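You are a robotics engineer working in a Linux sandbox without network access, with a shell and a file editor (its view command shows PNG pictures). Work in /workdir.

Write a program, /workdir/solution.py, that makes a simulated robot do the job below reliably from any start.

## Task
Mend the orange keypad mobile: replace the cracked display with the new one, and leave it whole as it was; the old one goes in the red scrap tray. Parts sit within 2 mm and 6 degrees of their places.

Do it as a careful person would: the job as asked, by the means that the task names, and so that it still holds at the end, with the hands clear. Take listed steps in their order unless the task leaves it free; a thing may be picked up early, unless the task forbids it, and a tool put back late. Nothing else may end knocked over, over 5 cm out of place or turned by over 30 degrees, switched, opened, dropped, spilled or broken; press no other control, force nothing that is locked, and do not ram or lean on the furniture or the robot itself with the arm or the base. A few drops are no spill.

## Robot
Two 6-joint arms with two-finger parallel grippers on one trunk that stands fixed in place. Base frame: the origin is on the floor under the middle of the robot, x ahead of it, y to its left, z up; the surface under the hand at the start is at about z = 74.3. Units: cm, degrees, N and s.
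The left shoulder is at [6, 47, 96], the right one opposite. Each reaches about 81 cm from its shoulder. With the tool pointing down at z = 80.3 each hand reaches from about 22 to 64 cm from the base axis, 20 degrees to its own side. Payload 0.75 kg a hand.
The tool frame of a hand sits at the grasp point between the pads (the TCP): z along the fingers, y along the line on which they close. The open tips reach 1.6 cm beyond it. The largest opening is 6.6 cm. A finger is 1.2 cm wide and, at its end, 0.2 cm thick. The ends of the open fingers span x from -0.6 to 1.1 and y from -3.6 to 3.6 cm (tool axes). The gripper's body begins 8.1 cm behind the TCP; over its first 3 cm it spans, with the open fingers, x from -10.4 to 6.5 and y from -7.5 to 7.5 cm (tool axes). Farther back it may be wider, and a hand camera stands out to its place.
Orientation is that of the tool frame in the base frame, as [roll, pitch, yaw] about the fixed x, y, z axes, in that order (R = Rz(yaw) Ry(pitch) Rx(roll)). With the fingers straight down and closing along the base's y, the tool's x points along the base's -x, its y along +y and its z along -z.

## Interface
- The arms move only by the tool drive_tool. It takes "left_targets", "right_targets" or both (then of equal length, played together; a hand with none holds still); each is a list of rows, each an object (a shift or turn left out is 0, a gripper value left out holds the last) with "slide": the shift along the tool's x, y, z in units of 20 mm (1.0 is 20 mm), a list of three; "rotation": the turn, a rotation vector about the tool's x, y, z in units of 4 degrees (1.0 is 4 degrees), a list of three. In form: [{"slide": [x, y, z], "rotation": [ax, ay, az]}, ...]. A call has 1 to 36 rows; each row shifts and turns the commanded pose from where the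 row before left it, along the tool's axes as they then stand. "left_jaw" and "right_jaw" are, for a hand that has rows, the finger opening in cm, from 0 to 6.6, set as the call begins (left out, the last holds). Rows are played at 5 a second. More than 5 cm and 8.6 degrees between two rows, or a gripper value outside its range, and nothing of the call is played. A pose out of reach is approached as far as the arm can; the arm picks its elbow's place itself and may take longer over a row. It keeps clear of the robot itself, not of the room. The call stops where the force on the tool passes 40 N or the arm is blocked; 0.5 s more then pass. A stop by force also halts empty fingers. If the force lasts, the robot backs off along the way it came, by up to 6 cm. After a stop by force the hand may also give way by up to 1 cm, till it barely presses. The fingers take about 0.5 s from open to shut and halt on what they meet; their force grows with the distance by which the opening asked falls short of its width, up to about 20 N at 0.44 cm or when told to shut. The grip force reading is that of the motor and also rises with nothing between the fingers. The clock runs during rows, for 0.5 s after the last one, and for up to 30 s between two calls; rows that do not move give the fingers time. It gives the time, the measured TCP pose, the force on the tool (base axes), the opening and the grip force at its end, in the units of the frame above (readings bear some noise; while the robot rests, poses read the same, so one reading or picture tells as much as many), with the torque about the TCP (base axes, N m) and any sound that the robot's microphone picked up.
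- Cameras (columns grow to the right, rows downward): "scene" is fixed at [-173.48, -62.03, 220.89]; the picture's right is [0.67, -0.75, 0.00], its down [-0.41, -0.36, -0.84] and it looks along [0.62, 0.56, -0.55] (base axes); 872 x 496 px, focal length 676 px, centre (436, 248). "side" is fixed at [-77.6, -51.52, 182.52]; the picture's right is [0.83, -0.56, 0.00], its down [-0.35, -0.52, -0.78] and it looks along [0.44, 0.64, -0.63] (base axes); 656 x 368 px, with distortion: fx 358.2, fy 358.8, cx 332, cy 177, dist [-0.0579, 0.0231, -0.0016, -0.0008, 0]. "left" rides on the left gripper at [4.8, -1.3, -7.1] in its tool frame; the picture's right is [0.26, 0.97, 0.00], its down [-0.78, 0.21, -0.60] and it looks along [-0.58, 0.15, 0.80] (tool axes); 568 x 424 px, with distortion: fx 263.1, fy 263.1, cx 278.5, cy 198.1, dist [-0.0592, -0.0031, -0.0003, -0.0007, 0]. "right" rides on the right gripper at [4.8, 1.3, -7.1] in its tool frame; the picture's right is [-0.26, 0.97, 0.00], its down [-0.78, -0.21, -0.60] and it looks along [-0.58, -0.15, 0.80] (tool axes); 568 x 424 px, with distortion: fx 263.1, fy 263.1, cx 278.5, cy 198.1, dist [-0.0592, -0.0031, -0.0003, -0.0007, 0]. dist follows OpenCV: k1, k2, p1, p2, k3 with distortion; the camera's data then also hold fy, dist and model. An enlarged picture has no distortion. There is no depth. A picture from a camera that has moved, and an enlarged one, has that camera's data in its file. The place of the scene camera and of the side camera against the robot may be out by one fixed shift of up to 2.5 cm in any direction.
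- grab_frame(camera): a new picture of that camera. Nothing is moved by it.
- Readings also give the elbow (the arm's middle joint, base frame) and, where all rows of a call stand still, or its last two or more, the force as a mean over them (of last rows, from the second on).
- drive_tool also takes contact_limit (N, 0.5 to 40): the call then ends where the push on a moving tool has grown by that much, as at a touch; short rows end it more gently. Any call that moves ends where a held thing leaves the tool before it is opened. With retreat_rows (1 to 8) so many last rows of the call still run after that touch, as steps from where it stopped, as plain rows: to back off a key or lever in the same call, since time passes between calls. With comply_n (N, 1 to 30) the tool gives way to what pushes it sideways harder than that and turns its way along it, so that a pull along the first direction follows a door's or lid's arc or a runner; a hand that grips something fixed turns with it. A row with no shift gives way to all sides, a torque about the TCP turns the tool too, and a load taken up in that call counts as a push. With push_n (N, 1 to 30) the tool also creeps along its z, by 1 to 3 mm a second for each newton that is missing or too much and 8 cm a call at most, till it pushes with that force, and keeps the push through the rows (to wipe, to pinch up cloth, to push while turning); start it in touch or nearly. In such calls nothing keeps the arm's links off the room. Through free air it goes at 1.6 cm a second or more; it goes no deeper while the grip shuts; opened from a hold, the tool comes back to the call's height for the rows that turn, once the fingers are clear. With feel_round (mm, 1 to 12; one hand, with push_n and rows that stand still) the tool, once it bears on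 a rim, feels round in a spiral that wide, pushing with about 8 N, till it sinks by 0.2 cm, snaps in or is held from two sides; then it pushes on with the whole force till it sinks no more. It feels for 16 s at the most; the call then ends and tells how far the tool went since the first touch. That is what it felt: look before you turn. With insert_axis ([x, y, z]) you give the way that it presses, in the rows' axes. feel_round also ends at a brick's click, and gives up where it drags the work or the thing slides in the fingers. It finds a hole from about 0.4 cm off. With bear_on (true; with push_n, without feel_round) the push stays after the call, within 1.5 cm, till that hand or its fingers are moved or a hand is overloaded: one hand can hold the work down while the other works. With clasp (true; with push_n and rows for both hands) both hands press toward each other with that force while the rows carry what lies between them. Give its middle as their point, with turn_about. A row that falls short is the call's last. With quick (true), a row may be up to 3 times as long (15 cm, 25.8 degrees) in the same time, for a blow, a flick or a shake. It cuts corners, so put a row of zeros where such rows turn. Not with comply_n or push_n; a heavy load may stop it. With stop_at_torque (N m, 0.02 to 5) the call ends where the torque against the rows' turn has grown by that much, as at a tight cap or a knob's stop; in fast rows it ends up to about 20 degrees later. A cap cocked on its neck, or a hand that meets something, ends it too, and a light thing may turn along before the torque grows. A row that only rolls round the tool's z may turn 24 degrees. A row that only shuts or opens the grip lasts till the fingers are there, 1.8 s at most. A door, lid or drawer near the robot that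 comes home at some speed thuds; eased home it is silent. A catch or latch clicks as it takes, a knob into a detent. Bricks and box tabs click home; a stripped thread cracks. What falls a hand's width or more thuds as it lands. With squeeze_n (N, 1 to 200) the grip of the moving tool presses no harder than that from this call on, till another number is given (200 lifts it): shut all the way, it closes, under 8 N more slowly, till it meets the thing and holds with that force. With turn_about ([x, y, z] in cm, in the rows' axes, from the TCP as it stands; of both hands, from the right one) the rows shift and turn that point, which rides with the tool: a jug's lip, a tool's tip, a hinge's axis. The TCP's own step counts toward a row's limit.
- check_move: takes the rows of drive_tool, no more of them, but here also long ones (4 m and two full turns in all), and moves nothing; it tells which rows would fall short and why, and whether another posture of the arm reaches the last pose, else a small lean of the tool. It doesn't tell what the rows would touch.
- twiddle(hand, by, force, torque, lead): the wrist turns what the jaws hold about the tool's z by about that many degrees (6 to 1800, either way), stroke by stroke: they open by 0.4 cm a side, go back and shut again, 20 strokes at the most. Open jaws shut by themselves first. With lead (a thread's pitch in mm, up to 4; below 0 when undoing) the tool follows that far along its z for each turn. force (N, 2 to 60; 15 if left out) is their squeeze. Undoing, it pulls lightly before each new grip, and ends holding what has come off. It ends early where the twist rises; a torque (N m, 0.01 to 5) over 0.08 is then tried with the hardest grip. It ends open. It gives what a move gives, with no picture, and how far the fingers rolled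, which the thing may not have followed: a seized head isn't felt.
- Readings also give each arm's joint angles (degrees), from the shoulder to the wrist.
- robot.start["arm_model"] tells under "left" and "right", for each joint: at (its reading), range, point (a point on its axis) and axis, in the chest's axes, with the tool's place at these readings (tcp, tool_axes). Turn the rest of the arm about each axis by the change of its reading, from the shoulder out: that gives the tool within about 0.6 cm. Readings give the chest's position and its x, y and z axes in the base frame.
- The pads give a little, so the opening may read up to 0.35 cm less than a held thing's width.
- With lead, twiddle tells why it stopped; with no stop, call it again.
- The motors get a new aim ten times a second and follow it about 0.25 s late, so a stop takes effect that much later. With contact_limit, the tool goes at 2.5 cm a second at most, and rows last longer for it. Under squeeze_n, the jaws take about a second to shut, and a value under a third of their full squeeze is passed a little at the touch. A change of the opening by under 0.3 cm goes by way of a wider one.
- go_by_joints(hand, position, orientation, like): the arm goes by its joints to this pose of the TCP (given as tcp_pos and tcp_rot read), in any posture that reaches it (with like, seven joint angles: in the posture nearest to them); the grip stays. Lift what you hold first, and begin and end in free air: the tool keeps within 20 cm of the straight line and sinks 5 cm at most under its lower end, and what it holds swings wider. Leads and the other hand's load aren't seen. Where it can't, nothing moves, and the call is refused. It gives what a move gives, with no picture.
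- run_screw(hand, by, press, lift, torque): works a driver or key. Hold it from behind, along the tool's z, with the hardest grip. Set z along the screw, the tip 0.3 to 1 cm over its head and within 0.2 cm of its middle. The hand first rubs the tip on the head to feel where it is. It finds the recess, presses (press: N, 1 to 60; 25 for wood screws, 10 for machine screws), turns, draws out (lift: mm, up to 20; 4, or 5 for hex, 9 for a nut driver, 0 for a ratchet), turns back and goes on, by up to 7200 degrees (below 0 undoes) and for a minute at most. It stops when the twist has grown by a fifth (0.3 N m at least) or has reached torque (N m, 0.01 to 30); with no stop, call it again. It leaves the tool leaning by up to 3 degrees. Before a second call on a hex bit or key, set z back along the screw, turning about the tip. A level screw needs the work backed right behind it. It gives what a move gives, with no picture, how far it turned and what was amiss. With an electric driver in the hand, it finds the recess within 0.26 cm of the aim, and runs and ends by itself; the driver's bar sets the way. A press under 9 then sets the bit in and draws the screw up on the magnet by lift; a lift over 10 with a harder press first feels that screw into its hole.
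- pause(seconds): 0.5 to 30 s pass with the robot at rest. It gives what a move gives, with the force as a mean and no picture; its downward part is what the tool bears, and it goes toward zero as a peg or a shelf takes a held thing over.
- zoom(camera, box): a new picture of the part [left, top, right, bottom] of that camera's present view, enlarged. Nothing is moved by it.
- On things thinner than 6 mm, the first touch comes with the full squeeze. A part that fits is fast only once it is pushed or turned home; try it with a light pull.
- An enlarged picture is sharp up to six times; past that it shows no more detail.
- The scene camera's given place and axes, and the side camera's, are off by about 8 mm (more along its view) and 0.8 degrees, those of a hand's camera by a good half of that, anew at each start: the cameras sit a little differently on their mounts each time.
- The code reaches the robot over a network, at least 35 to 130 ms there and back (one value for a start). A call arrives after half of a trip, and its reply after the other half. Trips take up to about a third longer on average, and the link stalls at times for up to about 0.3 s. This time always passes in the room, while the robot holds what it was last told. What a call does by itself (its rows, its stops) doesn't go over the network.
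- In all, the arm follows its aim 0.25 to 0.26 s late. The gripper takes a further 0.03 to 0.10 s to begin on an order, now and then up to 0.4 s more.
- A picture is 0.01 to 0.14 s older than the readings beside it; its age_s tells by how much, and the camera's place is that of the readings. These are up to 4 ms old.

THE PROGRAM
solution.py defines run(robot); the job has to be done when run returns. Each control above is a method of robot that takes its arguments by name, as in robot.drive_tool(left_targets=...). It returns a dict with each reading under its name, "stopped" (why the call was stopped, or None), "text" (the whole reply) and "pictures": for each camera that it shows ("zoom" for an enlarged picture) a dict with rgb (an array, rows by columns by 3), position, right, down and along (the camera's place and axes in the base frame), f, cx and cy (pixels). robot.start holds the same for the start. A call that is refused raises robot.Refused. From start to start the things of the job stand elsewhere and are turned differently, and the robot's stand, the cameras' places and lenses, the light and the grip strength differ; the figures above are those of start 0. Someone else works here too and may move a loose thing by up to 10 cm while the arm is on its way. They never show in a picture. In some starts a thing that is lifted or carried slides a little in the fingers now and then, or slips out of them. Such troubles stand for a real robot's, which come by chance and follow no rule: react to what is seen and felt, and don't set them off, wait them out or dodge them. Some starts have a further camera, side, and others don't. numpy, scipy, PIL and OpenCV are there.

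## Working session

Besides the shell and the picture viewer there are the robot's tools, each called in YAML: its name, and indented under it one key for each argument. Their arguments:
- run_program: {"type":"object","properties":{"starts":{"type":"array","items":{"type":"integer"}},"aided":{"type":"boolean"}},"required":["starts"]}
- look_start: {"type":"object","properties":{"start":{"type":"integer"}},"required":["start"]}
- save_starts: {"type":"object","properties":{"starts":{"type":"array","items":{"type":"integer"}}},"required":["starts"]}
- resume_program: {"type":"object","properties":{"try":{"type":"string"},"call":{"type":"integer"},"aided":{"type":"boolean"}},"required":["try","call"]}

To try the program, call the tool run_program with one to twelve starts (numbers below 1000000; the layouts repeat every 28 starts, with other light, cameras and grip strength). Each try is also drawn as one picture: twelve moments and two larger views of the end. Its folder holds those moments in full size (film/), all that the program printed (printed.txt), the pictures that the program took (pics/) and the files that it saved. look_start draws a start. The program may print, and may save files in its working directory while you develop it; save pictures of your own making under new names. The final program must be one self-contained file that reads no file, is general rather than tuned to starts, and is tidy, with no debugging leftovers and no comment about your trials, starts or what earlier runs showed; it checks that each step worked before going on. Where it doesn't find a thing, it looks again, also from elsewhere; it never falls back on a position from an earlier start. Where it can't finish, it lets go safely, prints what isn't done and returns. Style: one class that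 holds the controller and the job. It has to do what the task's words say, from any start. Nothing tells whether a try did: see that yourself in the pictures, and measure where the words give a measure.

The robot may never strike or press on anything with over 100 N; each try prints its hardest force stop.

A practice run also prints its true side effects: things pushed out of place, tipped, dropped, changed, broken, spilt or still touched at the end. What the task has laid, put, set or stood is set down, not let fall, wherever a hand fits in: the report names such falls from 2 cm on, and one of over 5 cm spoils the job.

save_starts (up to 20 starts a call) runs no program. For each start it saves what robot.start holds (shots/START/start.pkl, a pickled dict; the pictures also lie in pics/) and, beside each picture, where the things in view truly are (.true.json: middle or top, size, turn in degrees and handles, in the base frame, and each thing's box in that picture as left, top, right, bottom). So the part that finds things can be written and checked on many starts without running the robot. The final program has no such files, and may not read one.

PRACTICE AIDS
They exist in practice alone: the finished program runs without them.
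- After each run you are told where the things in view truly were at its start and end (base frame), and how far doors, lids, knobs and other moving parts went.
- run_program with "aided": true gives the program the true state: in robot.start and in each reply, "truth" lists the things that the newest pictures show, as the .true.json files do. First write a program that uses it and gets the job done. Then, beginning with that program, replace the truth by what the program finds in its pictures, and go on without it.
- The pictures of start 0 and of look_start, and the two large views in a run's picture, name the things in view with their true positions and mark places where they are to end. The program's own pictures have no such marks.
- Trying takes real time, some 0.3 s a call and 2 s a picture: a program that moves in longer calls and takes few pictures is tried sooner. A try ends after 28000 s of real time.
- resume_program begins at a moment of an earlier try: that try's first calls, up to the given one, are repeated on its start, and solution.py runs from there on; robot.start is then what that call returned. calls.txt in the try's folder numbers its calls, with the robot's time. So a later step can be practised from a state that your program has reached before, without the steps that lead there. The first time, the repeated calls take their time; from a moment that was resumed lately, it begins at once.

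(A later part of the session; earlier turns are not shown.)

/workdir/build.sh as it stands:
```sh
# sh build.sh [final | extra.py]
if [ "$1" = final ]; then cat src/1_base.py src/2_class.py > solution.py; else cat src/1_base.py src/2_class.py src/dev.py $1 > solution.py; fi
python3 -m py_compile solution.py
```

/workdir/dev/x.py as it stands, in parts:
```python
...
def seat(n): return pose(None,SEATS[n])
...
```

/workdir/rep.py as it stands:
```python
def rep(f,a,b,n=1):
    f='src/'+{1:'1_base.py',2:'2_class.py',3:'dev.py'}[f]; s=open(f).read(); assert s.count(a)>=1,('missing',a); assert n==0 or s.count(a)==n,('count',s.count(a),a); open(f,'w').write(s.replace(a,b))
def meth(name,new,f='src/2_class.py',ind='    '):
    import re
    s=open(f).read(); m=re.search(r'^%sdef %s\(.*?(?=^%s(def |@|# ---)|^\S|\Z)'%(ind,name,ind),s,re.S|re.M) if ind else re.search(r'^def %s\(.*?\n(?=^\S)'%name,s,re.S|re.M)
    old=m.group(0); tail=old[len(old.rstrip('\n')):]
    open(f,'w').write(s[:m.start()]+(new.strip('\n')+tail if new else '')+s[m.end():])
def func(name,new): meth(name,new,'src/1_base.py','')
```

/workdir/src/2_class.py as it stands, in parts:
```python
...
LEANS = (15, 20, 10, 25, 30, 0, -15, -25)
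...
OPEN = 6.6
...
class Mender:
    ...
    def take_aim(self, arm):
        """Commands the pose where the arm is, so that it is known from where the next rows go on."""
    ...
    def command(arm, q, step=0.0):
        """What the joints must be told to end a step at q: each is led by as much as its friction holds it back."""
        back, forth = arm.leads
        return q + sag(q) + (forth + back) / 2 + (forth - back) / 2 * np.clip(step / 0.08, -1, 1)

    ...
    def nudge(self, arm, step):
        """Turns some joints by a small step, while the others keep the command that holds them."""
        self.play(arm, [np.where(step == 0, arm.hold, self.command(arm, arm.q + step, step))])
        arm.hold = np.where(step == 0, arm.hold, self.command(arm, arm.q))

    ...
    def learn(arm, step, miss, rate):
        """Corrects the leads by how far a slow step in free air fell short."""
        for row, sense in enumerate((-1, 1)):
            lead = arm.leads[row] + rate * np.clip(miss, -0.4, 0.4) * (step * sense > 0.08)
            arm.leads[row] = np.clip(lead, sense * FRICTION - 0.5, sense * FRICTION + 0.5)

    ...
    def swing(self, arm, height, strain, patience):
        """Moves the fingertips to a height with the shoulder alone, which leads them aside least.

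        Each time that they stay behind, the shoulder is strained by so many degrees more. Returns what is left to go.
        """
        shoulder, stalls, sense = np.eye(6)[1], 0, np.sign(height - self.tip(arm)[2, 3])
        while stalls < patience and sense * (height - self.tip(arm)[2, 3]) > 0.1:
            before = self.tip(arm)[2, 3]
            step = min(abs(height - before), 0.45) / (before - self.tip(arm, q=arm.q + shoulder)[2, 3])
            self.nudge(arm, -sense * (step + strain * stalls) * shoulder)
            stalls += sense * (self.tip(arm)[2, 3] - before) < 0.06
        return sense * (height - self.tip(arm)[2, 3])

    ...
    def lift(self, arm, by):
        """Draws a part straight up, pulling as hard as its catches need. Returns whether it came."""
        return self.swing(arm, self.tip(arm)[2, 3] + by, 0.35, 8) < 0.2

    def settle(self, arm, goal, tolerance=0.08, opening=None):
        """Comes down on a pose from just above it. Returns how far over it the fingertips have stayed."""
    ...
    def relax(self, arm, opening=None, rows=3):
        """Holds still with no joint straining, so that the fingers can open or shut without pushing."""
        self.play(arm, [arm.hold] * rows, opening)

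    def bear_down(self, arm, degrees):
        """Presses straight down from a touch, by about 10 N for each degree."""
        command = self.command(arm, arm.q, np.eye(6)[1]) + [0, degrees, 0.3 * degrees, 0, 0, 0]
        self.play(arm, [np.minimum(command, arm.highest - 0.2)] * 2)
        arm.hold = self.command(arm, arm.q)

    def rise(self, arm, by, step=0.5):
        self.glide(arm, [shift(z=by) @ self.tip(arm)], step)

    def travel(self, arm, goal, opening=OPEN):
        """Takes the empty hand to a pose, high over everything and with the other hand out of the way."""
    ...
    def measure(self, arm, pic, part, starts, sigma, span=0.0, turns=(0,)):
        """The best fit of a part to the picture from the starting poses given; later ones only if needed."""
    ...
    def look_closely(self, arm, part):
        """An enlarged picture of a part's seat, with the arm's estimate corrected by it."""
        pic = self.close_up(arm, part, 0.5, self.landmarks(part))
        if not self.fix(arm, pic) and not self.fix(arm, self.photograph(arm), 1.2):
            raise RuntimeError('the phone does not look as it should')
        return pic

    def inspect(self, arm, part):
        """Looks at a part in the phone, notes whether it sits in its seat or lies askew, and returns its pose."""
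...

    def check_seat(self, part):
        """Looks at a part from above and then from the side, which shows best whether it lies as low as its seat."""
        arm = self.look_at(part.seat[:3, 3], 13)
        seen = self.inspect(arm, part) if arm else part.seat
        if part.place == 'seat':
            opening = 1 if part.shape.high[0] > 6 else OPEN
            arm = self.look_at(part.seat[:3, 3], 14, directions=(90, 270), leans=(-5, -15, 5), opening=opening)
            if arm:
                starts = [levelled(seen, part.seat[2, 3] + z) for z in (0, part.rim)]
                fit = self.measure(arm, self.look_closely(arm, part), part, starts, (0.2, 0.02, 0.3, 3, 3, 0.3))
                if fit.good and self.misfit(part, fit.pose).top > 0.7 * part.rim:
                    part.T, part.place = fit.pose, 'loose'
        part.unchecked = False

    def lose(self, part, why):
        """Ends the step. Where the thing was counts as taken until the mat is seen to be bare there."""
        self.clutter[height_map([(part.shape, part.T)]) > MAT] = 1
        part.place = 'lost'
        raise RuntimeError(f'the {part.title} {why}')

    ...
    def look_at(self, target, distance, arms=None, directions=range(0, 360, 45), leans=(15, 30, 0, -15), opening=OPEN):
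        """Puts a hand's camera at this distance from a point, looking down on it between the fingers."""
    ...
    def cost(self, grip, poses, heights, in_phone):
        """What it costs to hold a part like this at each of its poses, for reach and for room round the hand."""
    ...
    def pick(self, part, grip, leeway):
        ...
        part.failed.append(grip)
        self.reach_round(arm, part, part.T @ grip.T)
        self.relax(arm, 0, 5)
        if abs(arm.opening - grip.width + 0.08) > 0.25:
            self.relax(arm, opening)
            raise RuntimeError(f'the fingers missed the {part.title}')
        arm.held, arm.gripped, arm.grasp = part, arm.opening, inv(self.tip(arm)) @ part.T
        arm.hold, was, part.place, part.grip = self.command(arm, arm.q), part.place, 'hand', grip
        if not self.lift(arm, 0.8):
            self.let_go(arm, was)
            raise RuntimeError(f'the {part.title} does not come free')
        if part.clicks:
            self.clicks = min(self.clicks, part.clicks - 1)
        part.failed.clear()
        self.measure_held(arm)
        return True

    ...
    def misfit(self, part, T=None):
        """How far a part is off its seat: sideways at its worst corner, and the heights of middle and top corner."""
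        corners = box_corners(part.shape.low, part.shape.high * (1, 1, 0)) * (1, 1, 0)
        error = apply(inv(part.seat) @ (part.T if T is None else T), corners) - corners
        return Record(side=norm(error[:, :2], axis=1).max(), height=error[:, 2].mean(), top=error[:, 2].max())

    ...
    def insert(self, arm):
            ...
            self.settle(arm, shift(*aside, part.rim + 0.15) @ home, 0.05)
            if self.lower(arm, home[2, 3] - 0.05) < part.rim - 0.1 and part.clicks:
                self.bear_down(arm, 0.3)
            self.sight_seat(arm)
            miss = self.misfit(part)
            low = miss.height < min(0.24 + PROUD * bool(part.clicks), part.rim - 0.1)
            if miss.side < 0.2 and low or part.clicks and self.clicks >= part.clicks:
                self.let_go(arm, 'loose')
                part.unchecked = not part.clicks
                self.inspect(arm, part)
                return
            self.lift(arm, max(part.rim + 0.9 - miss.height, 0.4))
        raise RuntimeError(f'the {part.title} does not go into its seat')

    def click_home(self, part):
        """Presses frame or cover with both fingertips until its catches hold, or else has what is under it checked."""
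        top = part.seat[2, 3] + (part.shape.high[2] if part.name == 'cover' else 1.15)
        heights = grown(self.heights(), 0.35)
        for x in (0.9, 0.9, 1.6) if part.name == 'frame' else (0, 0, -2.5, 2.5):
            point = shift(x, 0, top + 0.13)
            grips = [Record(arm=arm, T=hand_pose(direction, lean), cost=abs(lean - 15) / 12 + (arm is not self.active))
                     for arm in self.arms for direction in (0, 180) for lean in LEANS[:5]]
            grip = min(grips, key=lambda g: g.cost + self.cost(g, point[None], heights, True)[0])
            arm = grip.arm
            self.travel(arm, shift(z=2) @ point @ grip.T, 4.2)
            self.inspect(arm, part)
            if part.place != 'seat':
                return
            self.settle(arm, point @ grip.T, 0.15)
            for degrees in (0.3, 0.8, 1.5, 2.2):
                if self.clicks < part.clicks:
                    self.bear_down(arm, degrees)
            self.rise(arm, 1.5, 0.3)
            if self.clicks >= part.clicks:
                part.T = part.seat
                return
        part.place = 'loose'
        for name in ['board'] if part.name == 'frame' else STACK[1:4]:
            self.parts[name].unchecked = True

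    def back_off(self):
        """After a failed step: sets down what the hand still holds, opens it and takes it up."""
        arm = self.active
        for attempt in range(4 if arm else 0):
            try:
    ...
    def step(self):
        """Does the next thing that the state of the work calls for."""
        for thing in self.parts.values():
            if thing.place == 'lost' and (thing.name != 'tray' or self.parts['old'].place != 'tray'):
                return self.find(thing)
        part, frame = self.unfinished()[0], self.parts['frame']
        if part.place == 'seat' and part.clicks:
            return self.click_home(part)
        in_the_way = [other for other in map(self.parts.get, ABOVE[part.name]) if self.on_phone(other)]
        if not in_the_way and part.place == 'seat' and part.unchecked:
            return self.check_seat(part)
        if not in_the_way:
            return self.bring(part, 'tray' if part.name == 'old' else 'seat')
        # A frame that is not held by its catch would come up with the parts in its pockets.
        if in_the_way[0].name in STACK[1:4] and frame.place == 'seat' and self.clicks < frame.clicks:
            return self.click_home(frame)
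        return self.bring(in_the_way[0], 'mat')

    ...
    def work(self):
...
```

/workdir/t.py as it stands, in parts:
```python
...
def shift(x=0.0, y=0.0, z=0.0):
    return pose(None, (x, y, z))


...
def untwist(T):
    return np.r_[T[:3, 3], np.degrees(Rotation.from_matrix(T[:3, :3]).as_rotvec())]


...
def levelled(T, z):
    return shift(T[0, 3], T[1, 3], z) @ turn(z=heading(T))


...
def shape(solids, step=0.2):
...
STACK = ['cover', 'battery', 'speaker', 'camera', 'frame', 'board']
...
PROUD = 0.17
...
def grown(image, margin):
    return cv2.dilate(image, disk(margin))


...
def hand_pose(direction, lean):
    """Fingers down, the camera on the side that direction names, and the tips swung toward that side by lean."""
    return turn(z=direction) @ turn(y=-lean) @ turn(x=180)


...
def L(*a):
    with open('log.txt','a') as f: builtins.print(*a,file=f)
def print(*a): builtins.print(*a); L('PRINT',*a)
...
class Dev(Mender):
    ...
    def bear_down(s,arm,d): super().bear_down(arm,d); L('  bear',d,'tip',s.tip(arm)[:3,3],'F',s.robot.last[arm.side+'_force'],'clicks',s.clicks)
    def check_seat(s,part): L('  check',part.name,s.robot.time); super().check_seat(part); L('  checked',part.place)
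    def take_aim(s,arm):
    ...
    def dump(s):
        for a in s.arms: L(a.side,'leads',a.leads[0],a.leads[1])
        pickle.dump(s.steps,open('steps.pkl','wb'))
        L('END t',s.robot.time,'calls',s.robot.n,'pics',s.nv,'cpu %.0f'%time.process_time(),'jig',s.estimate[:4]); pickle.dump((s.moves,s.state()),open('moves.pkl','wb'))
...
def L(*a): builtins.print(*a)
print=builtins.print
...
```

```bash
cd /workdir && cat > v.sh <<'E'
# sh v.sh RUN 'start pattern' 'end pattern' [max lines] [grep -v args]
awk -v a="$2" -v b="$3" -v m="${4:-60}" '!f&&index($0,a){f=1;print;next} f{print; if(index($0,b))exit}' runs/$1/log.txt | grep -v -e '->' ${5:+-e "$5"} | head -${4:-60} | sed 's/  */ /g; s/ d \[.*TRUE/ T/; s/ d \[.*//; s/ F \[.*, / F/; s/\[ /[/g; s/ call [0-9]* cpu [0-9]*//; s/None //; s/\([ []-\?\)0\./\1./g' | cut -c1-120
E
sh v.sh 035_start9 '== pick cover from mat' '== pick frame' 90 ' fix l ok'; echo; sh v.sh 035_start13 '== pick cover' 'held w' 30
```

```text
== pick cover from mat t=707.7 left at [. . .4] dir 0 lean 15 cost .0
 p111 see cover ok sh0.96 n491 col0.57 [-1.36 -8.86 -1.96 .02 .03 .21] T -1.4,-8.8 z-2.0..-1.1 y0 t0
 settle 6 [-.01 -. -.11 -.01 .07 -.1 ]
 shut w 5.31 tip [-1.41 -8.78 -1.71]
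 p112 see cover ok sh0.97 n457 col0.64 [-1.13 -8.58 -1.18 .49 -.76 .43] T -1.2,-8.6 z-1.3..-0.2 y0 t1
 held w 5.31 grasp off [.04 -.03 .15 -.08 -.15 .15] clicks 1
 insert 726.2
 carry to [. -4.5 1.5 . . . ]
 carry to [. . 1.5 . . . ]
 p114 see cover ok sh0.97 n457 col0.75 [-.05 .11 2.73 -.07 -.39 .24] T .0,0.1 z2.7..3.7 y0 t1
 settle 8 [-.05 -.05 -.12 -.36 -.08 -.16]
 bear .3 tip [-.08 .07 1.77] F3.1] clicks 1
 p115 see cover ok sh0.97 n457 col0.52 [-.04 .04 1.52 -.18 -.12 -.15] T .0,0.0 z1.5..2.5 y0 t0
 let go [-.04 .04 1.52 -.18 -.12 -.15] F3.1]
 p116 see cover ok sh0.96 n478 col0.51 [-.06 .02 1.43 -.13 .13 -.19] T .0,0.0 z1.5..2.4 y0 t0
 p117 see cover ok sh0.96 n457 col0.47 [-.03 -. 1.59 -.25 .4 .02] T .0,0.0 z1.5..2.4 y0 t0
 settle 6 [.05 .09 .18 .6 -.54 .53]
 bear .3 tip [.06 .09 2.72] F5.9] clicks 1
 bear .8 tip [.06 .09 2.71] F8.2] clicks 1
 bear 1.5 tip [.07 .1 2.69] F15.9] clicks 1
 bear 2.2 tip [.08 .12 2.67] F20.6] clicks 1
 p118 see cover ok sh0.96 n454 col0.46 [-.01 -.01 1.65 -.27 .2 .01] T .0,0.0 z1.5..2.4 y0 t0
 settle 6 [. -.03 .23 -.31 -.2 .08]
 bear .3 tip [. -.03 2.78] F6.2] clicks 1
 bear .8 tip [. -.03 2.77] F9.2] clicks 1
 bear 1.5 tip [. -.01 2.76] F16.9] clicks 1
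 bear 2.2 tip [. -. 2.75] F21.2] clicks 1
 p119 see cover ok sh1.00 n435 col0.62 [. . 1.67 .32 -. -.02] T .0,0.0 z1.5..2.4 y0 t0
 settle 6 [-.03 .11 .14 .25 -.01 .36]
 bear .3 tip [-2.53 .12 2.7 ] F7.0] clicks 1
 bear .8 tip [-2.52 .13 2.69] F9.4] clicks 1
 bear 1.5 tip [-2.5 .14 2.7 ] F16.5] clicks 1
 bear 2.2 tip [-2.5 .14 2.68] F20.6] clicks 1
 p120 see cover ok sh0.96 n486 col0.53 [-.03 . 1.61 .39 .25 -.21] T .0,0.0 z1.5..2.4 y0 t0
 settle 6 [-.06 -.06 .15 .25 -.04 -.05]
 bear .3 tip [2.44 -.05 2.69] F6.2] clicks 1
 bear .8 tip [2.44 -.05 2.67] F11.1] clicks 1
 bear 1.5 tip [2.47 -.03 2.66] F17.6] clicks 1
 bear 2.2 tip [2.48 -.01 2.65] F23.4] clicks 1
== pick cover from loose t=812.1 left at [. . .4] dir 0 lean 15 cost .0
 p121 fix l FAILED 32/70 jump [. . . . . .] tip [-.2 .08 4.64]
 p122 see cover ok sh0.88 n446 col0.75 [.01 -.01 1.68 .52 -1.11 -.38] T .0,0.0 z1.5..2.4 y0 t0
 settle 3 [-.03 -.08 -.15 -.26 .32 -.12]
 shut w 5.3 tip [-.04 .03 1.93]
 ! 825.7 ['heard: pop']
 p123 see cover ok sh0.97 n459 col0.51 [.23 .23 2.36 1.05 -.45 -.63] T .3,0.3 z2.2..3.4 y-1 t1
 held w 5.3 grasp off [.04 -.03 .04 .17 1.06 .24] clicks 0
 carry to [-1.5 -8.75 -2. . . . ]
 p125 see cover ok sh0.97 n459 col0.64 [-1.51 -8.74 .05 -.39 -.03 .16] T -1.5,-8.7 z0.0..1.0 y0 t1
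 settle 5 [-.07 .05 .11 -.91 .24 .15]
 let go [-1.58 -8.7 -1.99 -.91 .24 .15] F12.2]
 p126 see cover ok sh0.96 n486 col0.59 [-1.61 -8.69 -2. .34 .33 .25] T -1.6,-8.7 z-2.0..-1.1 y0 t0
 p127 see frame ok sh0.89 n112 col0.59 [.02 -. .33 .24 .38 -.33] T .0,0.0 z0.3..1.8 y0 t0
 settle 3 [-.01 .15 .08 -.29 -.05 .02]
 bear .3 tip [.89 .15 1.68] F4.2] clicks 0
 bear .8 tip [.9 .18 1.66] F9.3] clicks 0
 bear 1.5 tip [.9 .23 1.62] F16.1] clicks 0
 bear 2.2 tip [.9 .24 1.61] F22.2] clicks 0
 p128 see frame ok sh0.90 n116 col0.58 [.02 . .33 -.15 .49 -.37] T .0,0.0 z0.3..1.8 y0 t0
 settle 4 [.11 .05 .1 -.33 -.16 -.45]
 bear .3 tip [1.01 .06 1.7 ] F5.4] clicks 0
 bear .8 tip [1.02 .07 1.68] F9.7] clicks 0
 bear 1.5 tip [1.02 .09 1.65] F17.1] clicks 0
 bear 2.2 tip [1.04 .13 1.64] F22.4] clicks 0
 p129 see frame ok sh0.89 n101 col0.52 [.01 .01 .43 -.01 1.87 -.31] T .0,0.0 z0.3..1.8 y0 t0
 settle 5 [.21 .18 .1 -.83 -.69 -.18]
 bear .3 tip [1.91 .33 1.75] F6.5] clicks 0
 bear .8 tip [2.05 .46 1.71] F10.7] clicks 0
 bear 1.5 tip [2.11 .54 1.72] F19.1] clicks 0
 bear 2.2 tip [2.13 .56 1.73] F21.2] clicks 0
== pick battery from seat t=884.1 left at [. . .69] dir 0 lean 15 cost .0
 p130 see battery ok sh0.85 n170 col0.72 [-2.84 -. 1.03 -.09 1.18 -.5 ] T -2.9,0.0 z1.0..2.1 y0 t0
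 settle 5 [.09 .05 .07 -.34 -.28 -.08]
 shut w 3.89 tip [-2.74 .03 1.73]
 p131 see battery ok sh0.93 n161 col0.73 [-2.53 .38 2. .63 2.1 -.35] T -2.6,0.4 z2.0..3.1 y0 t1
 held w 3.89 grasp off [-.08 -.04 -.04 .31 3.09 -.3 ] clicks 0
 carry to [-7.5 -15.5 -2. . . . ]
 p132 fix l FAILED 0/0 jump [. . . . . .] tip [-7.54 -15.31 .97]
 p133 see battery ok sh0.99 n172 col0.78 [-7.56 -15.35 .22 -.43 -1.13 -.1 ] T -7.8,-15.3 z0.1..1.4 y0 t3
 settle 4 [.02 .08 .05 .11 -.23 -.17]
 let go [-7.48 -15.42 -2.05 .11 -.23 -.17] F5.2]
 p134 see battery ok sh1.00 n206 col0.76 [-7.5 -15.43 -2.03 -.57 .83 -.21] T -7.7,-15.4 z-2.0..-1.0 y0 t0
== pick speaker from seat t=915.5 left at [. . .67] dir 0 lean 15 cost .0
 p135 see speaker ok sh1.00 n148 col0.79 [3.47 -.04 1.05 .59 -.99 -.42] T 3.5,-0.1 z1.0..2.0 y0 t0
 settle 4 [-.02 -.01 -.02 -.15 .1 -.02]
 shut w 2.9 tip [3.25 -.01 1.68]
 p136 see speaker ok sh1.00 n113 col0.74 [3.61 .2 1.98 .51 -2.27 -.44] T 3.6,0.2 z2.0..3.1 y0 t0
 held w 2.9 grasp off [.16 -.02 -.03 .58 -2.08 -.29] clicks 0
 carry to [7.5 -7.25 -2. . . . ]
 p138 see speaker ok sh1.00 n113 col0.65 [7.55 -7.29 .5 .07 -.39 -.22] T 7.5,-7.3 z0.4..1.5 y0 t2

== pick cover from seat t=71.7 left at [. . .4] dir 0 lean 15 cost .0
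 p18 fix l ok 645/660 jump [.09 .15 .01 .03 .07 .05] tip [-.05 -.31 3.32]
 p18 see cover ok sh0.99 n481 col0.91 [-.01 . 1.47 .05 .22 .04] T .0,0.0 z1.5..2.4 y0 t0
 settle 4 [-.04 -.08 -.42 .44 -.16 -.1 ]
 settle 4 [-.19 -.02 -.42 -.12 .55 -.07]
 settle 3 [-.06 -.03 -.43 -.23 .25 .01]
 settle 3 [-.06 -.06 -.35 -.51 .56 -.08]
PRINT Trying again: the fingers do not get to the back cover.
 aim .8 s [.05 .08 .03 .19 -.2 .05]
== pick cover from seat t=94.9 right at [. . .4] dir 180 lean 15 cost .7
 p19 fix r ok 615/634 jump [.03 .04 . -.05 -.02 -.13] tip [.23 -.22 3.51]
 p19 see cover ok sh0.96 n436 col0.88 [-. . 1.49 .47 .14 -.05] T .0,0.0 z1.5..2.4 y0 t0
 settle 2 [-.06 .02 -.24 -.09 -.05 -.19]
 settle 3 [.05 -.03 -.2 -.3 -.44 -.24]
 settle 6 [.02 .08 .09 .6 .33 -.06]
 shut w 5.32 tip [-. -. 1.98]
 ! 119.4 ['heard: pop']
 p20 see cover ok sh1.00 n427 col0.83 [-.34 .24 2.92 1.4 1.07 -.12] T -.3,0.2 z2.7..4.0 y0 t1
 held w 5.32 grasp off [-.03 -. -.1 -.17 -.25 -.1 ] clicks 1
```

```bash
cd /workdir && python3 - <<'E'
from rep import *
meth('check_seat','''    def side_look(self, part, seen):
        """A part's pose from a slanting view, which shows its height best once it has been seen from above."""
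        opening = 1 if part.shape.high[0] > 6 else OPEN
        arm = self.look_at(part.seat[:3, 3], 14, directions=(90, 270), leans=(-5, -15, 5), opening=opening)
        if arm is None:
            return part.seat
        pic = self.look_closely(arm, part)
        starts = [levelled(seen, part.seat[2, 3] + z) for z in (0, part.rim)]
        fit = self.measure(arm, pic, part, starts, (0.2, 0.02, 0.3, 3, 3, 0.3))
        return fit.pose if fit.good else seen

    def check_seat(self, part, tolerance):
        """Makes sure that a part lies in its seat, and no higher than this over it."""
        arm = self.look_at(part.seat[:3, 3], 13)
        seen = self.inspect(arm, part) if arm else part.seat
        if part.place == 'seat':
            part.place = 'loose'
            seen = self.side_look(part, seen)
            part.T, part.place = (part.seat, 'seat') if self.misfit(part, seen).top < tolerance else (seen, 'loose')
        part.unchecked = False
''')
rep(2,"return self.check_seat(part)","return self.check_seat(part, 0.7 * part.rim)")
meth('click_home','''    def click_home(self, part):
        """Presses frame or cover home with both fingertips. If it stays high, what is under it has to be checked."""
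        top = part.seat[2, 3] + (part.shape.high[2] if part.name == 'cover' else 1.15)
        heights = grown(self.heights(), 0.35)
        for x in (0.9, 1.6) if part.name == 'frame' else (0, -2.5, 2.5):
            point = shift(x, 0, top + 0.1)
            grips = [Record(arm=arm, T=hand_pose(direction, lean), cost=abs(lean - 15) / 12 + (arm is not self.active))
                     for arm in self.arms for direction in (0, 180) for lean in LEANS[:5]]
            grip = min(grips, key=lambda g: g.cost + self.cost(g, point[None], heights, True)[0])
            arm = grip.arm
            self.travel(arm, shift(z=2) @ point @ grip.T, 4.2)
            self.inspect(arm, part)
            if part.place != 'seat':
                return
            self.settle(arm, point @ grip.T, 0.15)
            for degrees in (0.3, 0.8, 1.4, 2.2):
                if self.clicks < part.clicks or degrees < 2:
                    self.bear_down(arm, degrees)
            self.rise(arm, 1.5, 0.3)
            if self.clicks >= part.clicks:
                part.T, part.unchecked, self.clicks = part.seat, False, part.clicks
                return
        # The snap may have gone unheard.
        self.check_seat(part, PROUD)
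        if part.place == 'seat':
            self.clicks = part.clicks
        else:
            for name in ['board'] if part.name == 'frame' else STACK[1:4]:
                self.parts[name].unchecked = True
''')
rep(2,"part.unchecked = not part.clicks","part.unchecked = True")
rep(2,"""        if not self.lift(arm, 0.8):
""","""        # Its own catch may hold though no snap was heard, and its pop must not be put down to the one under it.
        self.clicks += self.clicks == part.clicks - 1
        if not self.lift(arm, 0.8):
""")
rep(2,"""            self.nudge(arm, -sense * (step + strain * stalls) * shoulder)
""","""            step, start = -sense * (step + strain * stalls) * shoulder, arm.q
            self.nudge(arm, step)
            if not stalls and abs(arm.q[1] - start[1]) > abs(step[1]):
                self.learn(arm, step, start + step - arm.q, 0.6)
""")
rep(3,"def check_seat(s,part): L('  check',part.name,s.robot.time); super().check_seat(part)","def check_seat(s,part,t): L('  check',part.name,s.robot.time); super().check_seat(part,t)")
E
cat > src/x_drop.py <<'E'

import random
class Drop(Dev):
    """lets each part fall once or twice at a random place of its way"""
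    def __init__(s,robot):
        s.rng=random.Random(int(abs(robot.start['left_tcp_pos'][0])*1000)+SEED); s.dropped={}; s.carrying=False; super().__init__(robot)
    def carry(s,arm,goal):
        s.carrying=True
        try: super().carry(arm,goal)
        finally: s.carrying=False
    def play(s,arm,commands,opening=None):
        part=arm.held
        if s.carrying and part and len(commands)>4 and s.dropped.get(part.name,0)<1 and s.rng.random()<0.55:
            s.dropped[part.name]=s.dropped.get(part.name,0)+1
            k=s.rng.randrange(1,len(commands)-1)
            super().play(arm,commands[:k]); L('  DROP',part.name,untwist(part.T)); arm.held=None; T=part.T
            super().play(arm,commands[k:k+1],arm.gripped+0.5); arm.hold=s.command(arm,arm.q); s.relax(arm,None,2); s.relax(arm,0.0001,2)
            s.take_aim(arm); s.lose(part,'was dropped')
        super().play(arm,commands,opening)
SEED=0
def run(robot):
    S=Drop(robot)
    try: S.work()
    except Exception: print(traceback.format_exc())
    finally: S.dump()
E
sh build.sh src/x_drop.py
```

```text
(no output)
```

run_program:
  starts: [18,19,20,21]
  aided: true

```text
start 18: the program ran to its end; ended at 1251 s after 864 calls; force stops 0; side effects: none; picture: runs/036_start18/film.png
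truly, at the start (base frame, cm): new display middle [49.2, -11.6, 75.1], turned -95.0 degrees; front shell middle [45.0, 4.0, 76.9], turned -90.0 degrees; grey middle frame middle [45.0, 4.0, 77.3], turned -90.0 degrees; orange back cover middle [45.0, 4.0, 78.2], turned -90.0 degrees; red scrap tray top [32.0, -16.0, 74.7], turned -93.0 degrees; red scrap tray middle [32.0, -16.0, 75.5], turned -93.0 degrees; white spray pump middle [28.5, -34.3, 78.7], turned -90.0 degrees; yellow cloth middle [46.0, -37.5, 75.5]; phone repair leaflet middle [77.8, -2.8, 87.3], turned -91.0 degrees
truly, at the end (base frame, cm): new display middle [45.0, 0.8, 76.9], turned -90.0 degrees; blue main board middle [45.0, 4.0, 77.4], turned -90.0 degrees; green phone battery middle [30.4, -4.9, 74.8], turned -90.0 degrees; black speaker box middle [37.7, -5.5, 74.8], turned -90.0 degrees; camera module middle [42.8, -7.4, 74.8], turned -90.0 degrees; front shell middle [45.0, 4.0, 76.9], turned -90.0 degrees; grey middle frame middle [54.1, 9.1, 75.0], turned -90.0 degrees; orange back cover middle [37.3, 3.5, 74.7], turned -90.0 degrees; cracked display middle [32.0, -16.1, 75.0], turned -93.0 degrees; red scrap tray top [31.8, -16.0, 74.7], turned -92.0 degrees; white spray pump middle [28.5, -34.3, 78.7], turned -90.0 degrees; yellow cloth middle [46.0, -37.5, 75.5]; red scrap tray middle [31.8, -16.0, 75.5], turned -92.0 degrees
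Trying again: the back cover was dropped.
Trying again: the back cover is not where it was.
Trying again: the fingers do not get to the back cover.
Trying again: the fingers do not get to the back cover.
Trying again: the fingers do not get to the back cover.
Trying again: the back cover is not where it was.
Trying again: the speaker was dropped.
Trying again: the cracked display was dropped.
Trying again: the new display was dropped.
Trying again: the main board was dropped.
Trying again: the phone does not look as it should.
Trying again: the phone does not look as it should.
Trying again: the phone does not look as it should.
Trying again: the phone does not look as it should.
Trying again: the phone does not look as it should.
Not finished: the phone does not look as it should. Not in place: main board, middle frame, camera module, speaker, battery, back cover.

start 19: the program ran to its end; ended at 2271 s after 960 calls; force stops 0; side effects: none; picture: runs/036_start19/film.png
truly, at the start (base frame, cm): new display middle [52.8, -20.7, 75.1], turned -100.0 degrees; front shell middle [45.0, -1.0, 76.9], turned -90.0 degrees; grey middle frame middle [45.0, -1.0, 77.3], turned -90.0 degrees; orange back cover middle [45.0, -1.0, 78.2], turned -90.0 degrees; red scrap tray top [32.0, -21.0, 74.7], turned -93.0 degrees; white spray pump middle [28.5, -39.3, 78.7], turned -90.0 degrees; red scrap tray middle [32.0, -21.0, 75.5], turned -93.0 degrees; yellow cloth middle [46.0, -42.5, 75.5]; phone repair leaflet middle [74.1, -10.1, 87.3], turned -82.0 degrees
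truly, at the end (base frame, cm): new display middle [45.0, -4.3, 76.9], turned -90.0 degrees; blue main board middle [45.0, -1.0, 77.4], turned -90.0 degrees; green phone battery middle [29.3, -9.9, 74.8], turned -90.0 degrees; black speaker box middle [37.8, -8.5, 74.8], turned -90.0 degrees; camera module middle [51.1, -10.9, 74.8], turned -92.0 degrees; front shell middle [45.0, -1.0, 76.9], turned -90.0 degrees; grey middle frame middle [41.3, -0.8, 76.5], turned -90.0 degrees; orange back cover middle [36.2, 0.4, 74.7], turned -90.0 degrees; cracked display middle [32.1, -20.9, 75.0], turned -93.0 degrees; red scrap tray top [32.3, -20.9, 74.7], turned -93.0 degrees; white spray pump middle [28.5, -39.3, 78.7], turned -90.0 degrees; red scrap tray middle [32.3, -20.9, 75.5], turned -93.0 degrees; yellow cloth middle [46.0, -42.5, 75.5]
Trying again: the speaker was dropped.
Trying again: the camera module was dropped.
Trying again: the camera module does not lie where it was set down.
Trying again: the main board was dropped.
Trying again: the cracked display was dropped.
Trying again: the new display was dropped.
Trying again: the middle frame was dropped.
Trying again: the middle frame cannot be taken as it seems to lie.
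Trying again: the middle frame cannot be taken as it seems to lie.
Trying again: the middle frame is nowhere to be seen.
Trying again: the middle frame is nowhere to be seen.
Trying again: the middle frame is nowhere to be seen.
Trying again: the middle frame is nowhere to be seen.
Trying again: the middle frame is nowhere to be seen.
Trying again: the middle frame is nowhere to be seen.
Not finished: the middle frame is nowhere to be seen. Not in place: middle frame, camera module, speaker, battery, back cover.

start 20: the program ran to its end; ended at 2424 s after 764 calls; force stops 0; side effects: none; picture: runs/036_start20/film.png
truly, at the start (base frame, cm): new display middle [49.2, -14.7, 74.9], turned -53.0 degrees; front shell middle [45.0, -1.0, 76.9], turned -90.0 degrees; grey middle frame middle [45.0, -1.0, 77.3], turned -90.0 degrees; orange back cover middle [45.0, -1.0, 78.2], turned -90.0 degrees; red scrap tray top [32.0, -21.0, 74.7], turned -93.0 degrees; white spray pump middle [28.5, -39.3, 78.7], turned -90.0 degrees; red scrap tray middle [32.0, -21.0, 75.5], turned -93.0 degrees; yellow cloth middle [46.0, -42.5, 75.5]; phone repair leaflet middle [74.2, -0.8, 87.3], turned -97.0 degrees
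truly, at the end (base frame, cm): new display middle [49.2, -14.7, 74.9], turned -53.0 degrees; blue main board middle [45.0, -1.0, 77.4], turned -90.0 degrees; green phone battery middle [45.0, 1.8, 77.8], turned -90.0 degrees; black speaker box middle [45.0, -4.4, 77.8], turned -90.0 degrees; camera module middle [45.0, -6.2, 77.8], turned -90.0 degrees; front shell middle [45.0, -1.0, 76.9], turned -90.0 degrees; grey middle frame middle [45.0, -1.0, 77.3], turned -90.0 degrees; orange back cover middle [37.2, -1.5, 74.7], turned -90.0 degrees; red scrap tray top [32.0, -21.0, 74.7], turned -93.0 degrees; white spray pump middle [28.5, -39.3, 78.7], turned -90.0 degrees; red scrap tray middle [32.0, -21.0, 75.5], turned -93.0 degrees; yellow cloth middle [46.0, -42.5, 75.5]
Trying again: the back cover was dropped.
Trying again: the back cover cannot be taken as it seems to lie.
Trying again: the fingers do not get to the back cover.
Trying again: the fingers do not get to the back cover.
Trying again: the back cover is not where it was.
Trying again: the back cover is not where it was.
Trying again: the back cover is nowhere to be seen.
Trying again: the back cover is nowhere to be seen.
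Trying again: the back cover is nowhere to be seen.
Trying again: the back cover is nowhere to be seen.
Trying again: the back cover is nowhere to be seen.
Trying again: the back cover is nowhere to be seen.
Trying again: the back cover is nowhere to be seen.
Trying again: the back cover is nowhere to be seen.
Trying again: the back cover is nowhere to be seen.
Not finished: the back cover is nowhere to be seen. Not in place: cracked display, new display, back cover.

start 21: the program ran to its end; ended at 790 s after 642 calls; force stops 0; side effects: none; picture: runs/036_start21/film.png
truly, at the start (base frame, cm): new display middle [57.7, -18.9, 74.6], turned -57.0 degrees; front shell middle [50.0, -6.0, 76.9], turned -90.0 degrees; grey middle frame middle [50.0, -6.0, 77.3], turned -90.0 degrees; orange back cover middle [50.0, -6.0, 78.2], turned -90.0 degrees; red scrap tray top [43.0, -26.9, 74.7], turned 95.0 degrees; white spray pump middle [33.5, -44.3, 78.7], turned -90.0 degrees; red scrap tray middle [43.0, -26.9, 75.5], turned 95.0 degrees; yellow cloth middle [51.0, -47.5, 75.5]; phone repair leaflet middle [77.1, -9.1, 87.3], turned -91.0 degrees
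truly, at the end (base frame, cm): new display middle [59.1, -23.5, 74.6], turned -77.0 degrees; blue main board middle [43.0, -14.6, 75.5], turned -90.0 degrees; green phone battery middle [44.2, -2.2, 75.6], turned -90.0 degrees; front shell middle [50.0, -6.0, 76.9], turned -90.0 degrees; grey middle frame middle [33.7, -9.9, 75.0], turned -90.0 degrees; orange back cover middle [41.2, -3.7, 74.7], turned -90.0 degrees; cracked display middle [42.8, -27.0, 75.0], turned -85.0 degrees; red scrap tray top [43.1, -26.8, 74.7], turned 95.0 degrees; white spray pump middle [33.5, -44.3, 78.7], turned -90.0 degrees; red scrap tray middle [43.1, -26.8, 75.5], turned 95.0 degrees; yellow cloth middle [51.0, -47.5, 75.5]
Trying again: the battery was dropped.
Trying again: the main board was dropped.
Trying again: the cracked display was dropped.
Trying again: the new display was dropped.
Trying again: the fingers do not get to the new display.
Trying again: the fingers do not get to the new display.
Trying again: the fingers do not get to the new display.
Trying again: the fingers do not get to the new display.
Trying again: the fingers do not get to the new display.
Trying again: the fingers do not get to the new display.
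Trying again: the fingers do not get to the new display.
Trying again: the fingers do not get to the new display.
Trying again: the fingers do not get to the new display.
Trying again: the fingers do not get to the new display.
Trying again: the fingers do not get to the new display.
Not finished: the fingers do not get to the new display. Not in place: new display, main board, middle frame, camera module, speaker, battery, back cover.
```

```bash
cd /workdir; cat > w.sh <<'E'
# like v.sh, but keeps only the last 'see' line of each picture and drops good fixes
awk -v a="$2" -v b="$3" '!f&&index($0,a){f=1;print;next} f{print; if(index($0,b))exit}' runs/$1/log.txt | grep -v -e '->' -e 'fix . ok' -e '  aim ' | python3 -c "
import sys,re
out=[]
for l in sys.stdin:
    m=re.match(r'\s+(p\d+) see (\w+) \w+ sh(\S+) n(\d+) col(\S+)',l)
    if m:
        sc=float(m[3])+.5*float(m[5])
        if out and out[-1][0]==m[1]:
            if sc>out[-1][1]: out[-1]=(m[1],sc,l)
            continue
        out.append((m[1],sc,l))
    else: out.append((None,0,l))
for o in out: sys.stdout.write(o[2])
" | head -${4:-40} | sed 's/  */ /g; s/ d \[.*TRUE/ T/; s/ d \[.*//; s/ F \[.*, / F/; s/\[ /[/g; s/ call [0-9]* cpu [0-9]*//; s/None //; s/\([ []-\?\)0\./\1./g; s/PRINT Trying again/!!/' | cut -c1-120
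E
sh w.sh 036_start20 'DROP cover' 'nowhere' 45
```

```text
 DROP cover [.04 -.89 2.54 .11 -.86 -.32]
!!: the back cover was dropped.
 p21 see cover ok sh0.46 n76 col0.75 [.54 -3.36 -1.96 .43 -1.63 .58] T .2,-4.1 z-2.0..2.8 y0 t52
 p23 see cover BAD sh0.43 n86 col0.78 [.58 -3.44 -2.35 3.86 -9.56 178.77] T .2,-4.1 z-2.0..2.8 y0 t52
 p25 see cover BAD sh0.43 n71 col0.86 [-.19 -3.21 -1.73 7.55 .44 -178.42] T .2,-4.1 z-2.0..2.8 y0 t52
 p28 see cover ok sh0.70 n67 col0.78 [.04 -3.38 -1.94 -6.77 -1.56 -179.01] T .2,-4.1 z-2.0..2.8 y0 t52
!!: the back cover cannot be taken as it seems to lie.
 p30 see cover ok sh0.46 n86 col0.82 [.55 -3.42 -2.29 4.46 -8.44 178.74] T .2,-4.1 z-2.0..2.8 y0 t52
 p32 see cover BAD sh0.45 n83 col0.75 [-.42 -3.3 -1.95 -1.45 -.95 .12] T .2,-4.1 z-2.0..2.8 y0 t52
 p34 see cover BAD sh0.45 n76 col0.85 [-.16 -3.27 -1.9 5.77 1.12 -179.11] T .2,-4.1 z-2.0..2.8 y0 t52
 p36 see cover ok sh0.50 n81 col0.59 [.38 -3.79 1.89 11.74 32.06 -176.55] T .2,-4.1 z-2.0..2.8 y0 t52
 p37 see cover BAD sh0.27 n42 col0.46 [.47 -4.03 2.02 -2.67 1.32 -11.6 ] T .2,-4.1 z-2.0..2.8 y0 t52
 p39 see cover BAD sh0.44 n83 col0.81 [-.39 -3.35 -1.95 -.8 1.99 -.49] T .2,-4.1 z-2.0..2.8 y0 t52
 p41 fix l FAILED 1/285 jump [. . . . . .] tip [-5.14 -10.87 13.45]
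 p42 see cover ok sh0.64 n277 col0.73 [.43 -3.13 .74 48.72 -.23 .4 ] T .2,-4.1 z-2.0..2.8 y0 t52
 p43 see cover BAD sh0.10 n9 col0.73 [-.19 -.79 -2.06 .58 -1.71 33.94] T .2,-4.1 z-2.0..2.8 y0 t52
 p45 see cover BAD sh0.44 n82 col0.79 [-.42 -3.33 -1.94 .83 .74 -.2 ] T .2,-4.1 z-2.0..2.8 y0 t52
 p49 see cover ok sh0.64 n262 col0.64 [.82 -4.47 -.43 49.33 -.93 -.09] T .2,-4.1 z-2.0..2.8 y0 t52
 p50 see cover ok sh0.88 n336 col0.91 [.26 -3.85 .18 51.06 -.04 .12] T .2,-4.1 z-2.0..2.8 y0 t52
== pick cover from loose t=267.6 right at [. . .27] dir 0 lean 0 cost 6.6
 p52 see cover ok sh0.97 n427 col0.86 [.19 -3.91 .12 52.47 .04 .11] T .2,-4.1 z-2.0..2.8 y0 t52
 settle 10 [-.33 .03 .46 1.65 -.34 .98]
 settle 11 [-.3 . .49 .95 1.25 .37]
 settle 6 [-.16 -.03 .5 1.06 .45 .17]
 settle 6 [-.23 -.01 .51 1.35 .75 .37]
!!: the fingers do not get to the back cover.
== pick cover from loose t=320.4 left at [. . .27] dir 180 lean 0 cost 9.0
 p54 see cover ok sh0.98 n460 col0.95 [.27 -3.91 .19 52.11 1.67 1.21] T .3,-4.1 z-2.0..2.8 y0 t52
 settle 8 [.5 .05 .48 .85 -.65 -.96]
 settle 9 [.21 .05 .45 .58 .07 -.46]
 settle 6 [.35 .01 .46 .21 -.99 -.78]
 settle 6 [.23 -.01 .47 1.25 -.47 -.19]
!!: the fingers do not get to the back cover.
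== pick cover from loose t=364.0 left at [. . .36] dir 180 lean 10 cost 8.9
 p56 see cover BAD sh0.14 n51 col0.14 [-.49 -4.57 1.27 -12.37 .73 -5.2 ] T .5,-5.5 z-2.0..3.2 y0 t118
 p55 see cover BAD sh0.32 n54 col0.22 [-2.78 -3.48 .95 -11.43 -3.34 -2.97] T .5,-5.5 z-2.0..3.2 y0 t118
!!: the back cover is not where it was.
 p58 see cover BAD sh0.28 n144 col0.80 [.46 -7.9 -2.18 6.21 -.39 -.12] T .5,-7.8 z-2.0..-1.1 y0 t180
 p59 see cover BAD sh0.28 n140 col0.77 [.45 -7.89 -2.23 6.42 -.4 -.1 ] T .5,-7.8 z-2.0..-1.1 y0 t180
 p61 see cover BAD sh0.29 n155 col0.81 [.47 -7.86 -2.26 7.58 -.24 -.13] T .5,-7.8 z-2.0..-1.1 y0 t180
 p62 see cover BAD sh0.30 n157 col0.74 [.46 -7.85 -2.31 -.3 -11.56 179.51] T .5,-7.8 z-2.0..-1.1 y0 t180
 p64 see cover BAD sh0.32 n168 col0.82 [.42 -7.83 -2.06 -.02 -.03 -.19] T .5,-7.8 z-2.0..-1.1 y0 t180
 p65 see cover BAD sh0.08 n18 col0.55 [1.68 -5.44 -2.01 -1.7 -1.59 -45.08] T .5,-7.8 z-2.0..-1.1 y0 t180
 p67 see cover BAD sh0.36 n111 col0.87 [.49 -7.77 -2.14 -.58 .61 179.79] T .5,-7.8 z-2.0..-1.1 y0 t180
 p68 see cover BAD sh0.03 n14 col0.54 [.7 -4.21 -1.99 -.1 .08 47.47] T .5,-7.8 z-2.0..-1.1 y0 t180
```

```bash
cd /workdir && sh w.sh 036_start18 'DROP cover' 'held w' 34 | grep -v settle; echo; sh w.sh 036_start18 'DROP board' 'END' 16; echo;  sh w.sh 036_start19 'DROP frame' 'nowhere' 14; echo; sh w.sh 036_start21 'DROP new' 'END' 18
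```

```text
 DROP cover [-.02 -1.63 2.72 .74 -.46 -.42]
!!: the back cover was dropped.
 p19 see cover BAD sh0.35 n84 col0.79 [-.5 -3.88 -1.96 . 2.37 -1.05] T .2,-4.5 z-2.0..2.5 y0 t46
 p20 see cover BAD sh0.10 n35 col0.21 [-3.05 -5.14 -2.07 -9.5 -5.05 153.38] T .2,-4.5 z-2.0..2.5 y0 t46
 p22 see cover BAD sh0.43 n228 col0.55 [.21 -3.52 .39 33.91 .89 -1.73] T .2,-4.5 z-2.0..2.5 y0 t46
 p24 see cover ok sh0.73 n58 col0.66 [-.7 -4.9 2.12 -.19 4.95 -.98] T .2,-4.5 z-2.0..2.5 y0 t46
== pick cover from loose t=143.3 left at [. . .4] dir 0 lean 15 cost .0
 p26 see cover BAD sh0.21 n106 col0.20 [-.26 -5.09 1.22 -12.18 .29 -.2 ] T .2,-4.5 z-2.0..2.5 y0 t46
 p25 see cover BAD sh0.22 n99 col0.35 [.36 -3.23 1.5 -.01 -.03 -.31] T .2,-4.5 z-2.0..2.5 y0 t46
!!: the back cover is not where it was.
 p28 see cover BAD sh0.37 n98 col0.80 [-.38 -3.92 -1.9 1.54 2.55 -.82] T .2,-4.5 z-2.0..2.5 y0 t46
 p30 see cover BAD sh0.39 n105 col0.79 [-.36 -3.87 -1.96 2.53 .07 -.02] T .2,-4.5 z-2.0..2.5 y0 t46
 p32 see cover BAD sh0.32 n70 col0.78 [-.34 -3.89 -1.96 -1.73 1.86 .05] T .2,-4.5 z-2.0..2.5 y0 t46
 p34 see cover ok sh0.64 n280 col0.74 [.19 -3.73 .35 42.42 -.11 -.01] T .2,-4.5 z-2.0..2.5 y0 t46
 p35 see cover BAD sh0.14 n44 col0.51 [-5.21 -3.34 -1.96 -.41 -1.02 156.64] T .2,-4.5 z-2.0..2.5 y0 t46
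 p36 see cover BAD sh0.10 n15 col0.80 [.06 -1.98 -1.91 .21 -.08 29.33] T .2,-4.5 z-2.0..2.5 y0 t46
 p38 see cover BAD sh0.35 n94 col0.78 [-.46 -3.91 -1.9 1.36 2.33 -.77] T .2,-4.5 z-2.0..2.5 y0 t46
 p43 see cover ok sh0.88 n359 col0.85 [.18 -4.13 -.07 45.55 -.21 .05] T .2,-4.5 z-2.0..2.5 y0 t46
== pick cover from loose t=254.0 right at [. . .27] dir 0 lean 0 cost 6.7
 p45 see cover ok sh0.95 n442 col0.83 [.21 -4.19 .01 45.74 -.31 .23] T .2,-4.5 z-2.0..2.5 y0 t46
!!: the fingers do not get to the back cover.
== pick cover from loose t=297.2 left at [. . .36] dir 180 lean 10 cost 5.8
 p47 see cover ok sh0.99 n468 col0.94 [.1 -4.25 -.07 46.16 .43 .71] T .2,-4.5 z-2.0..2.5 y0 t46
!!: the fingers do not get to the back cover.
== pick cover from loose t=335.7 left at [. . .36] dir 180 lean 10 cost 8.1
 p49 see cover ok sh1.00 n462 col0.94 [.19 -4.16 -.04 46.73 .22 .53] T .2,-4.4 z-2.0..2.5 y0 t47

 DROP board [-1.96 -10.4 .6 .63 -.68 .21]
!!: the main board was dropped.
 p140 see board ok sh0.88 n89 col0.96 [-1.58 -9.74 -1.76 2.58 3.39 -.62] T -1.5,-9.6 z-1.1..-0.7 y0 t0
== pick board from loose t=934.8 left at [1.2 . .23] dir 0 lean 15 cost 6.7
 p142 see board ok sh0.70 n136 col0.95 [-1.47 -9.65 -1.22 1.56 .27 .22] T -1.5,-9.6 z-1.1..-0.7 y0 t0
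 p141 see board ok sh0.71 n139 col0.92 [-1.47 -9.63 -1.26 2.59 .36 .28] T -1.5,-9.6 z-1.1..-0.7 y0 t0
 settle 3 [.1 .01 .09 -.12 -.39 -.17]
 shut w 3.01 tip [-.14 -9.64 -.92]
 p143 see board ok sh0.85 n131 col0.91 [-1.24 -9.41 -.23 1.91 -.93 -.42] T -1.2,-9.4 z-0.2..0.5 y0 t1
 held w 3.01 grasp off [-.19 . -.09 -.03 -.04 -.24] clicks 0
 insert 954.0
 carry to [. -4.5 .9 . . . ]
 carry to [. . .9 . . . ]
 p145 see board ok sh0.82 n126 col0.78 [-.09 .14 2.25 .09 -.48 .41] T -.1,0.2 z2.2..2.7 y0 t1
 settle 7 [-.02 .04 .05 .17 .21 .13]
 p146 see board ok sh0.90 n138 col0.69 [-.07 -.08 1.12 -.75 1.28 .29] T -.1,-0.1 z0.9..1.7 y0 t2

 DROP frame [-.16 -3.16 2.18 .3 .38 -.42]
!!: the middle frame was dropped.
 p105 see frame BAD sh0.10 n39 col0.28 [30.77 -19.62 -1.95 9.08 9.14 60.32] T -.2,-3.7 z-2.1..2.5 y0 t41
 p106 see frame ok sh0.76 n221 col0.60 [-.03 -3.33 -.63 40.45 -.95 .31] T -.2,-3.7 z-2.1..2.5 y0 t41
!!: the middle frame cannot be taken as it seems to lie.
 p108 see frame ok sh0.52 n171 col0.47 [-.11 -3.1 -.81 46.13 -.66 .6 ] T -.2,-3.7 z-2.1..2.5 y0 t41
 p109 see frame BAD sh0.07 n21 col0.34 [31.26 -19.25 -1.78 -8.68 14.16 -108.55] T -.2,-3.7 z-2.1..2.5 y0 t41
 p110 see frame BAD sh0.15 n35 col0.40 [27.39 -16.68 .7 -8.43 -1.92 -126.2 ] T -.2,-3.7 z-2.1..2.5 y0 t41
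 p112 see frame ok sh0.51 n162 col0.45 [-.17 -3.05 -.63 46.35 -.26 .27] T -.2,-3.7 z-2.1..2.5 y0 t41
 p113 see frame ok sh0.81 n54 col0.36 [22.64 -24.8 -1.41 .75 -9.02 -179.49] T -.2,-3.7 z-2.1..2.5 y0 t41
!!: the middle frame cannot be taken as it seems to lie.
 p114 fix r FAILED 0/0 jump [. . . . . .] tip [20.89 -23.87 8.4 ]
 p115 see frame BAD sh0.24 n102 col0.35 [22.82 -24.91 -2.37 4.25 -.58 .1 ] T -.2,-3.7 z-2.1..2.5 y0 t41
 p116 see frame BAD sh0.21 n80 col0.33 [20.17 -25.04 -1.17 -2.1 9.82 .5 ] T -.2,-3.7 z-2.1..2.5 y0 t41

 DROP new [17.55 9.17 .16 -.31 -.23 12.58]
!!: the new display was dropped.
 p70 see new ok sh0.88 n142 col0.94 [17.44 9.02 -2.06 .04 -.17 12.63] T 17.5,9.1 z-2.0..-1.5 y13 t0
== pick new from loose t=437.9 right at [-.4 . .13] dir 180 lean 10 cost 3.1
 p71 fix r FAILED 0/0 jump [. . . . . .] tip [17.1 9.09 1.49]
 p72 see new ok sh0.90 n163 col0.90 [18. 9.26 -2. -.1 -.15 12.69] T 17.5,9.1 z-2.0..-1.5 y13 t0
== pick new from loose t=453.6 right at [-.4 . .13] dir 180 lean 10 cost 2.7
 p73 fix r FAILED 0/0 jump [. . . . . .] tip [17.58 9.25 1.43]
 p74 see new ok sh0.91 n165 col0.92 [17.97 9.25 -2.04 -.08 -.1 12.64] T 17.5,9.1 z-2.0..-1.5 y13 t0
 settle 5 [-.14 .37 .71 .75 .32 -.23]
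 settle 6 [. .22 .68 -.04 -.11 .14]
 settle 5 [-.03 .29 .71 .51 .85 .08]
 settle 6 [-.09 .22 .72 .21 .78 -.06]
!!: the fingers do not get to the new display.
== pick new from loose t=482.0 right at [-.4 . .13] dir 180 lean 10 cost 4.3
 p75 fix r FAILED 0/0 jump [. . . . . .] tip [17.38 9.29 1.55]
 p76 see new ok sh0.89 n162 col0.92 [17.98 9.29 -1.95 -.14 -.05 12.68] T 17.5,9.1 z-2.0..-1.5 y13 t0
 settle 5 [-.04 .35 .6 .74 .55 -.18]
```

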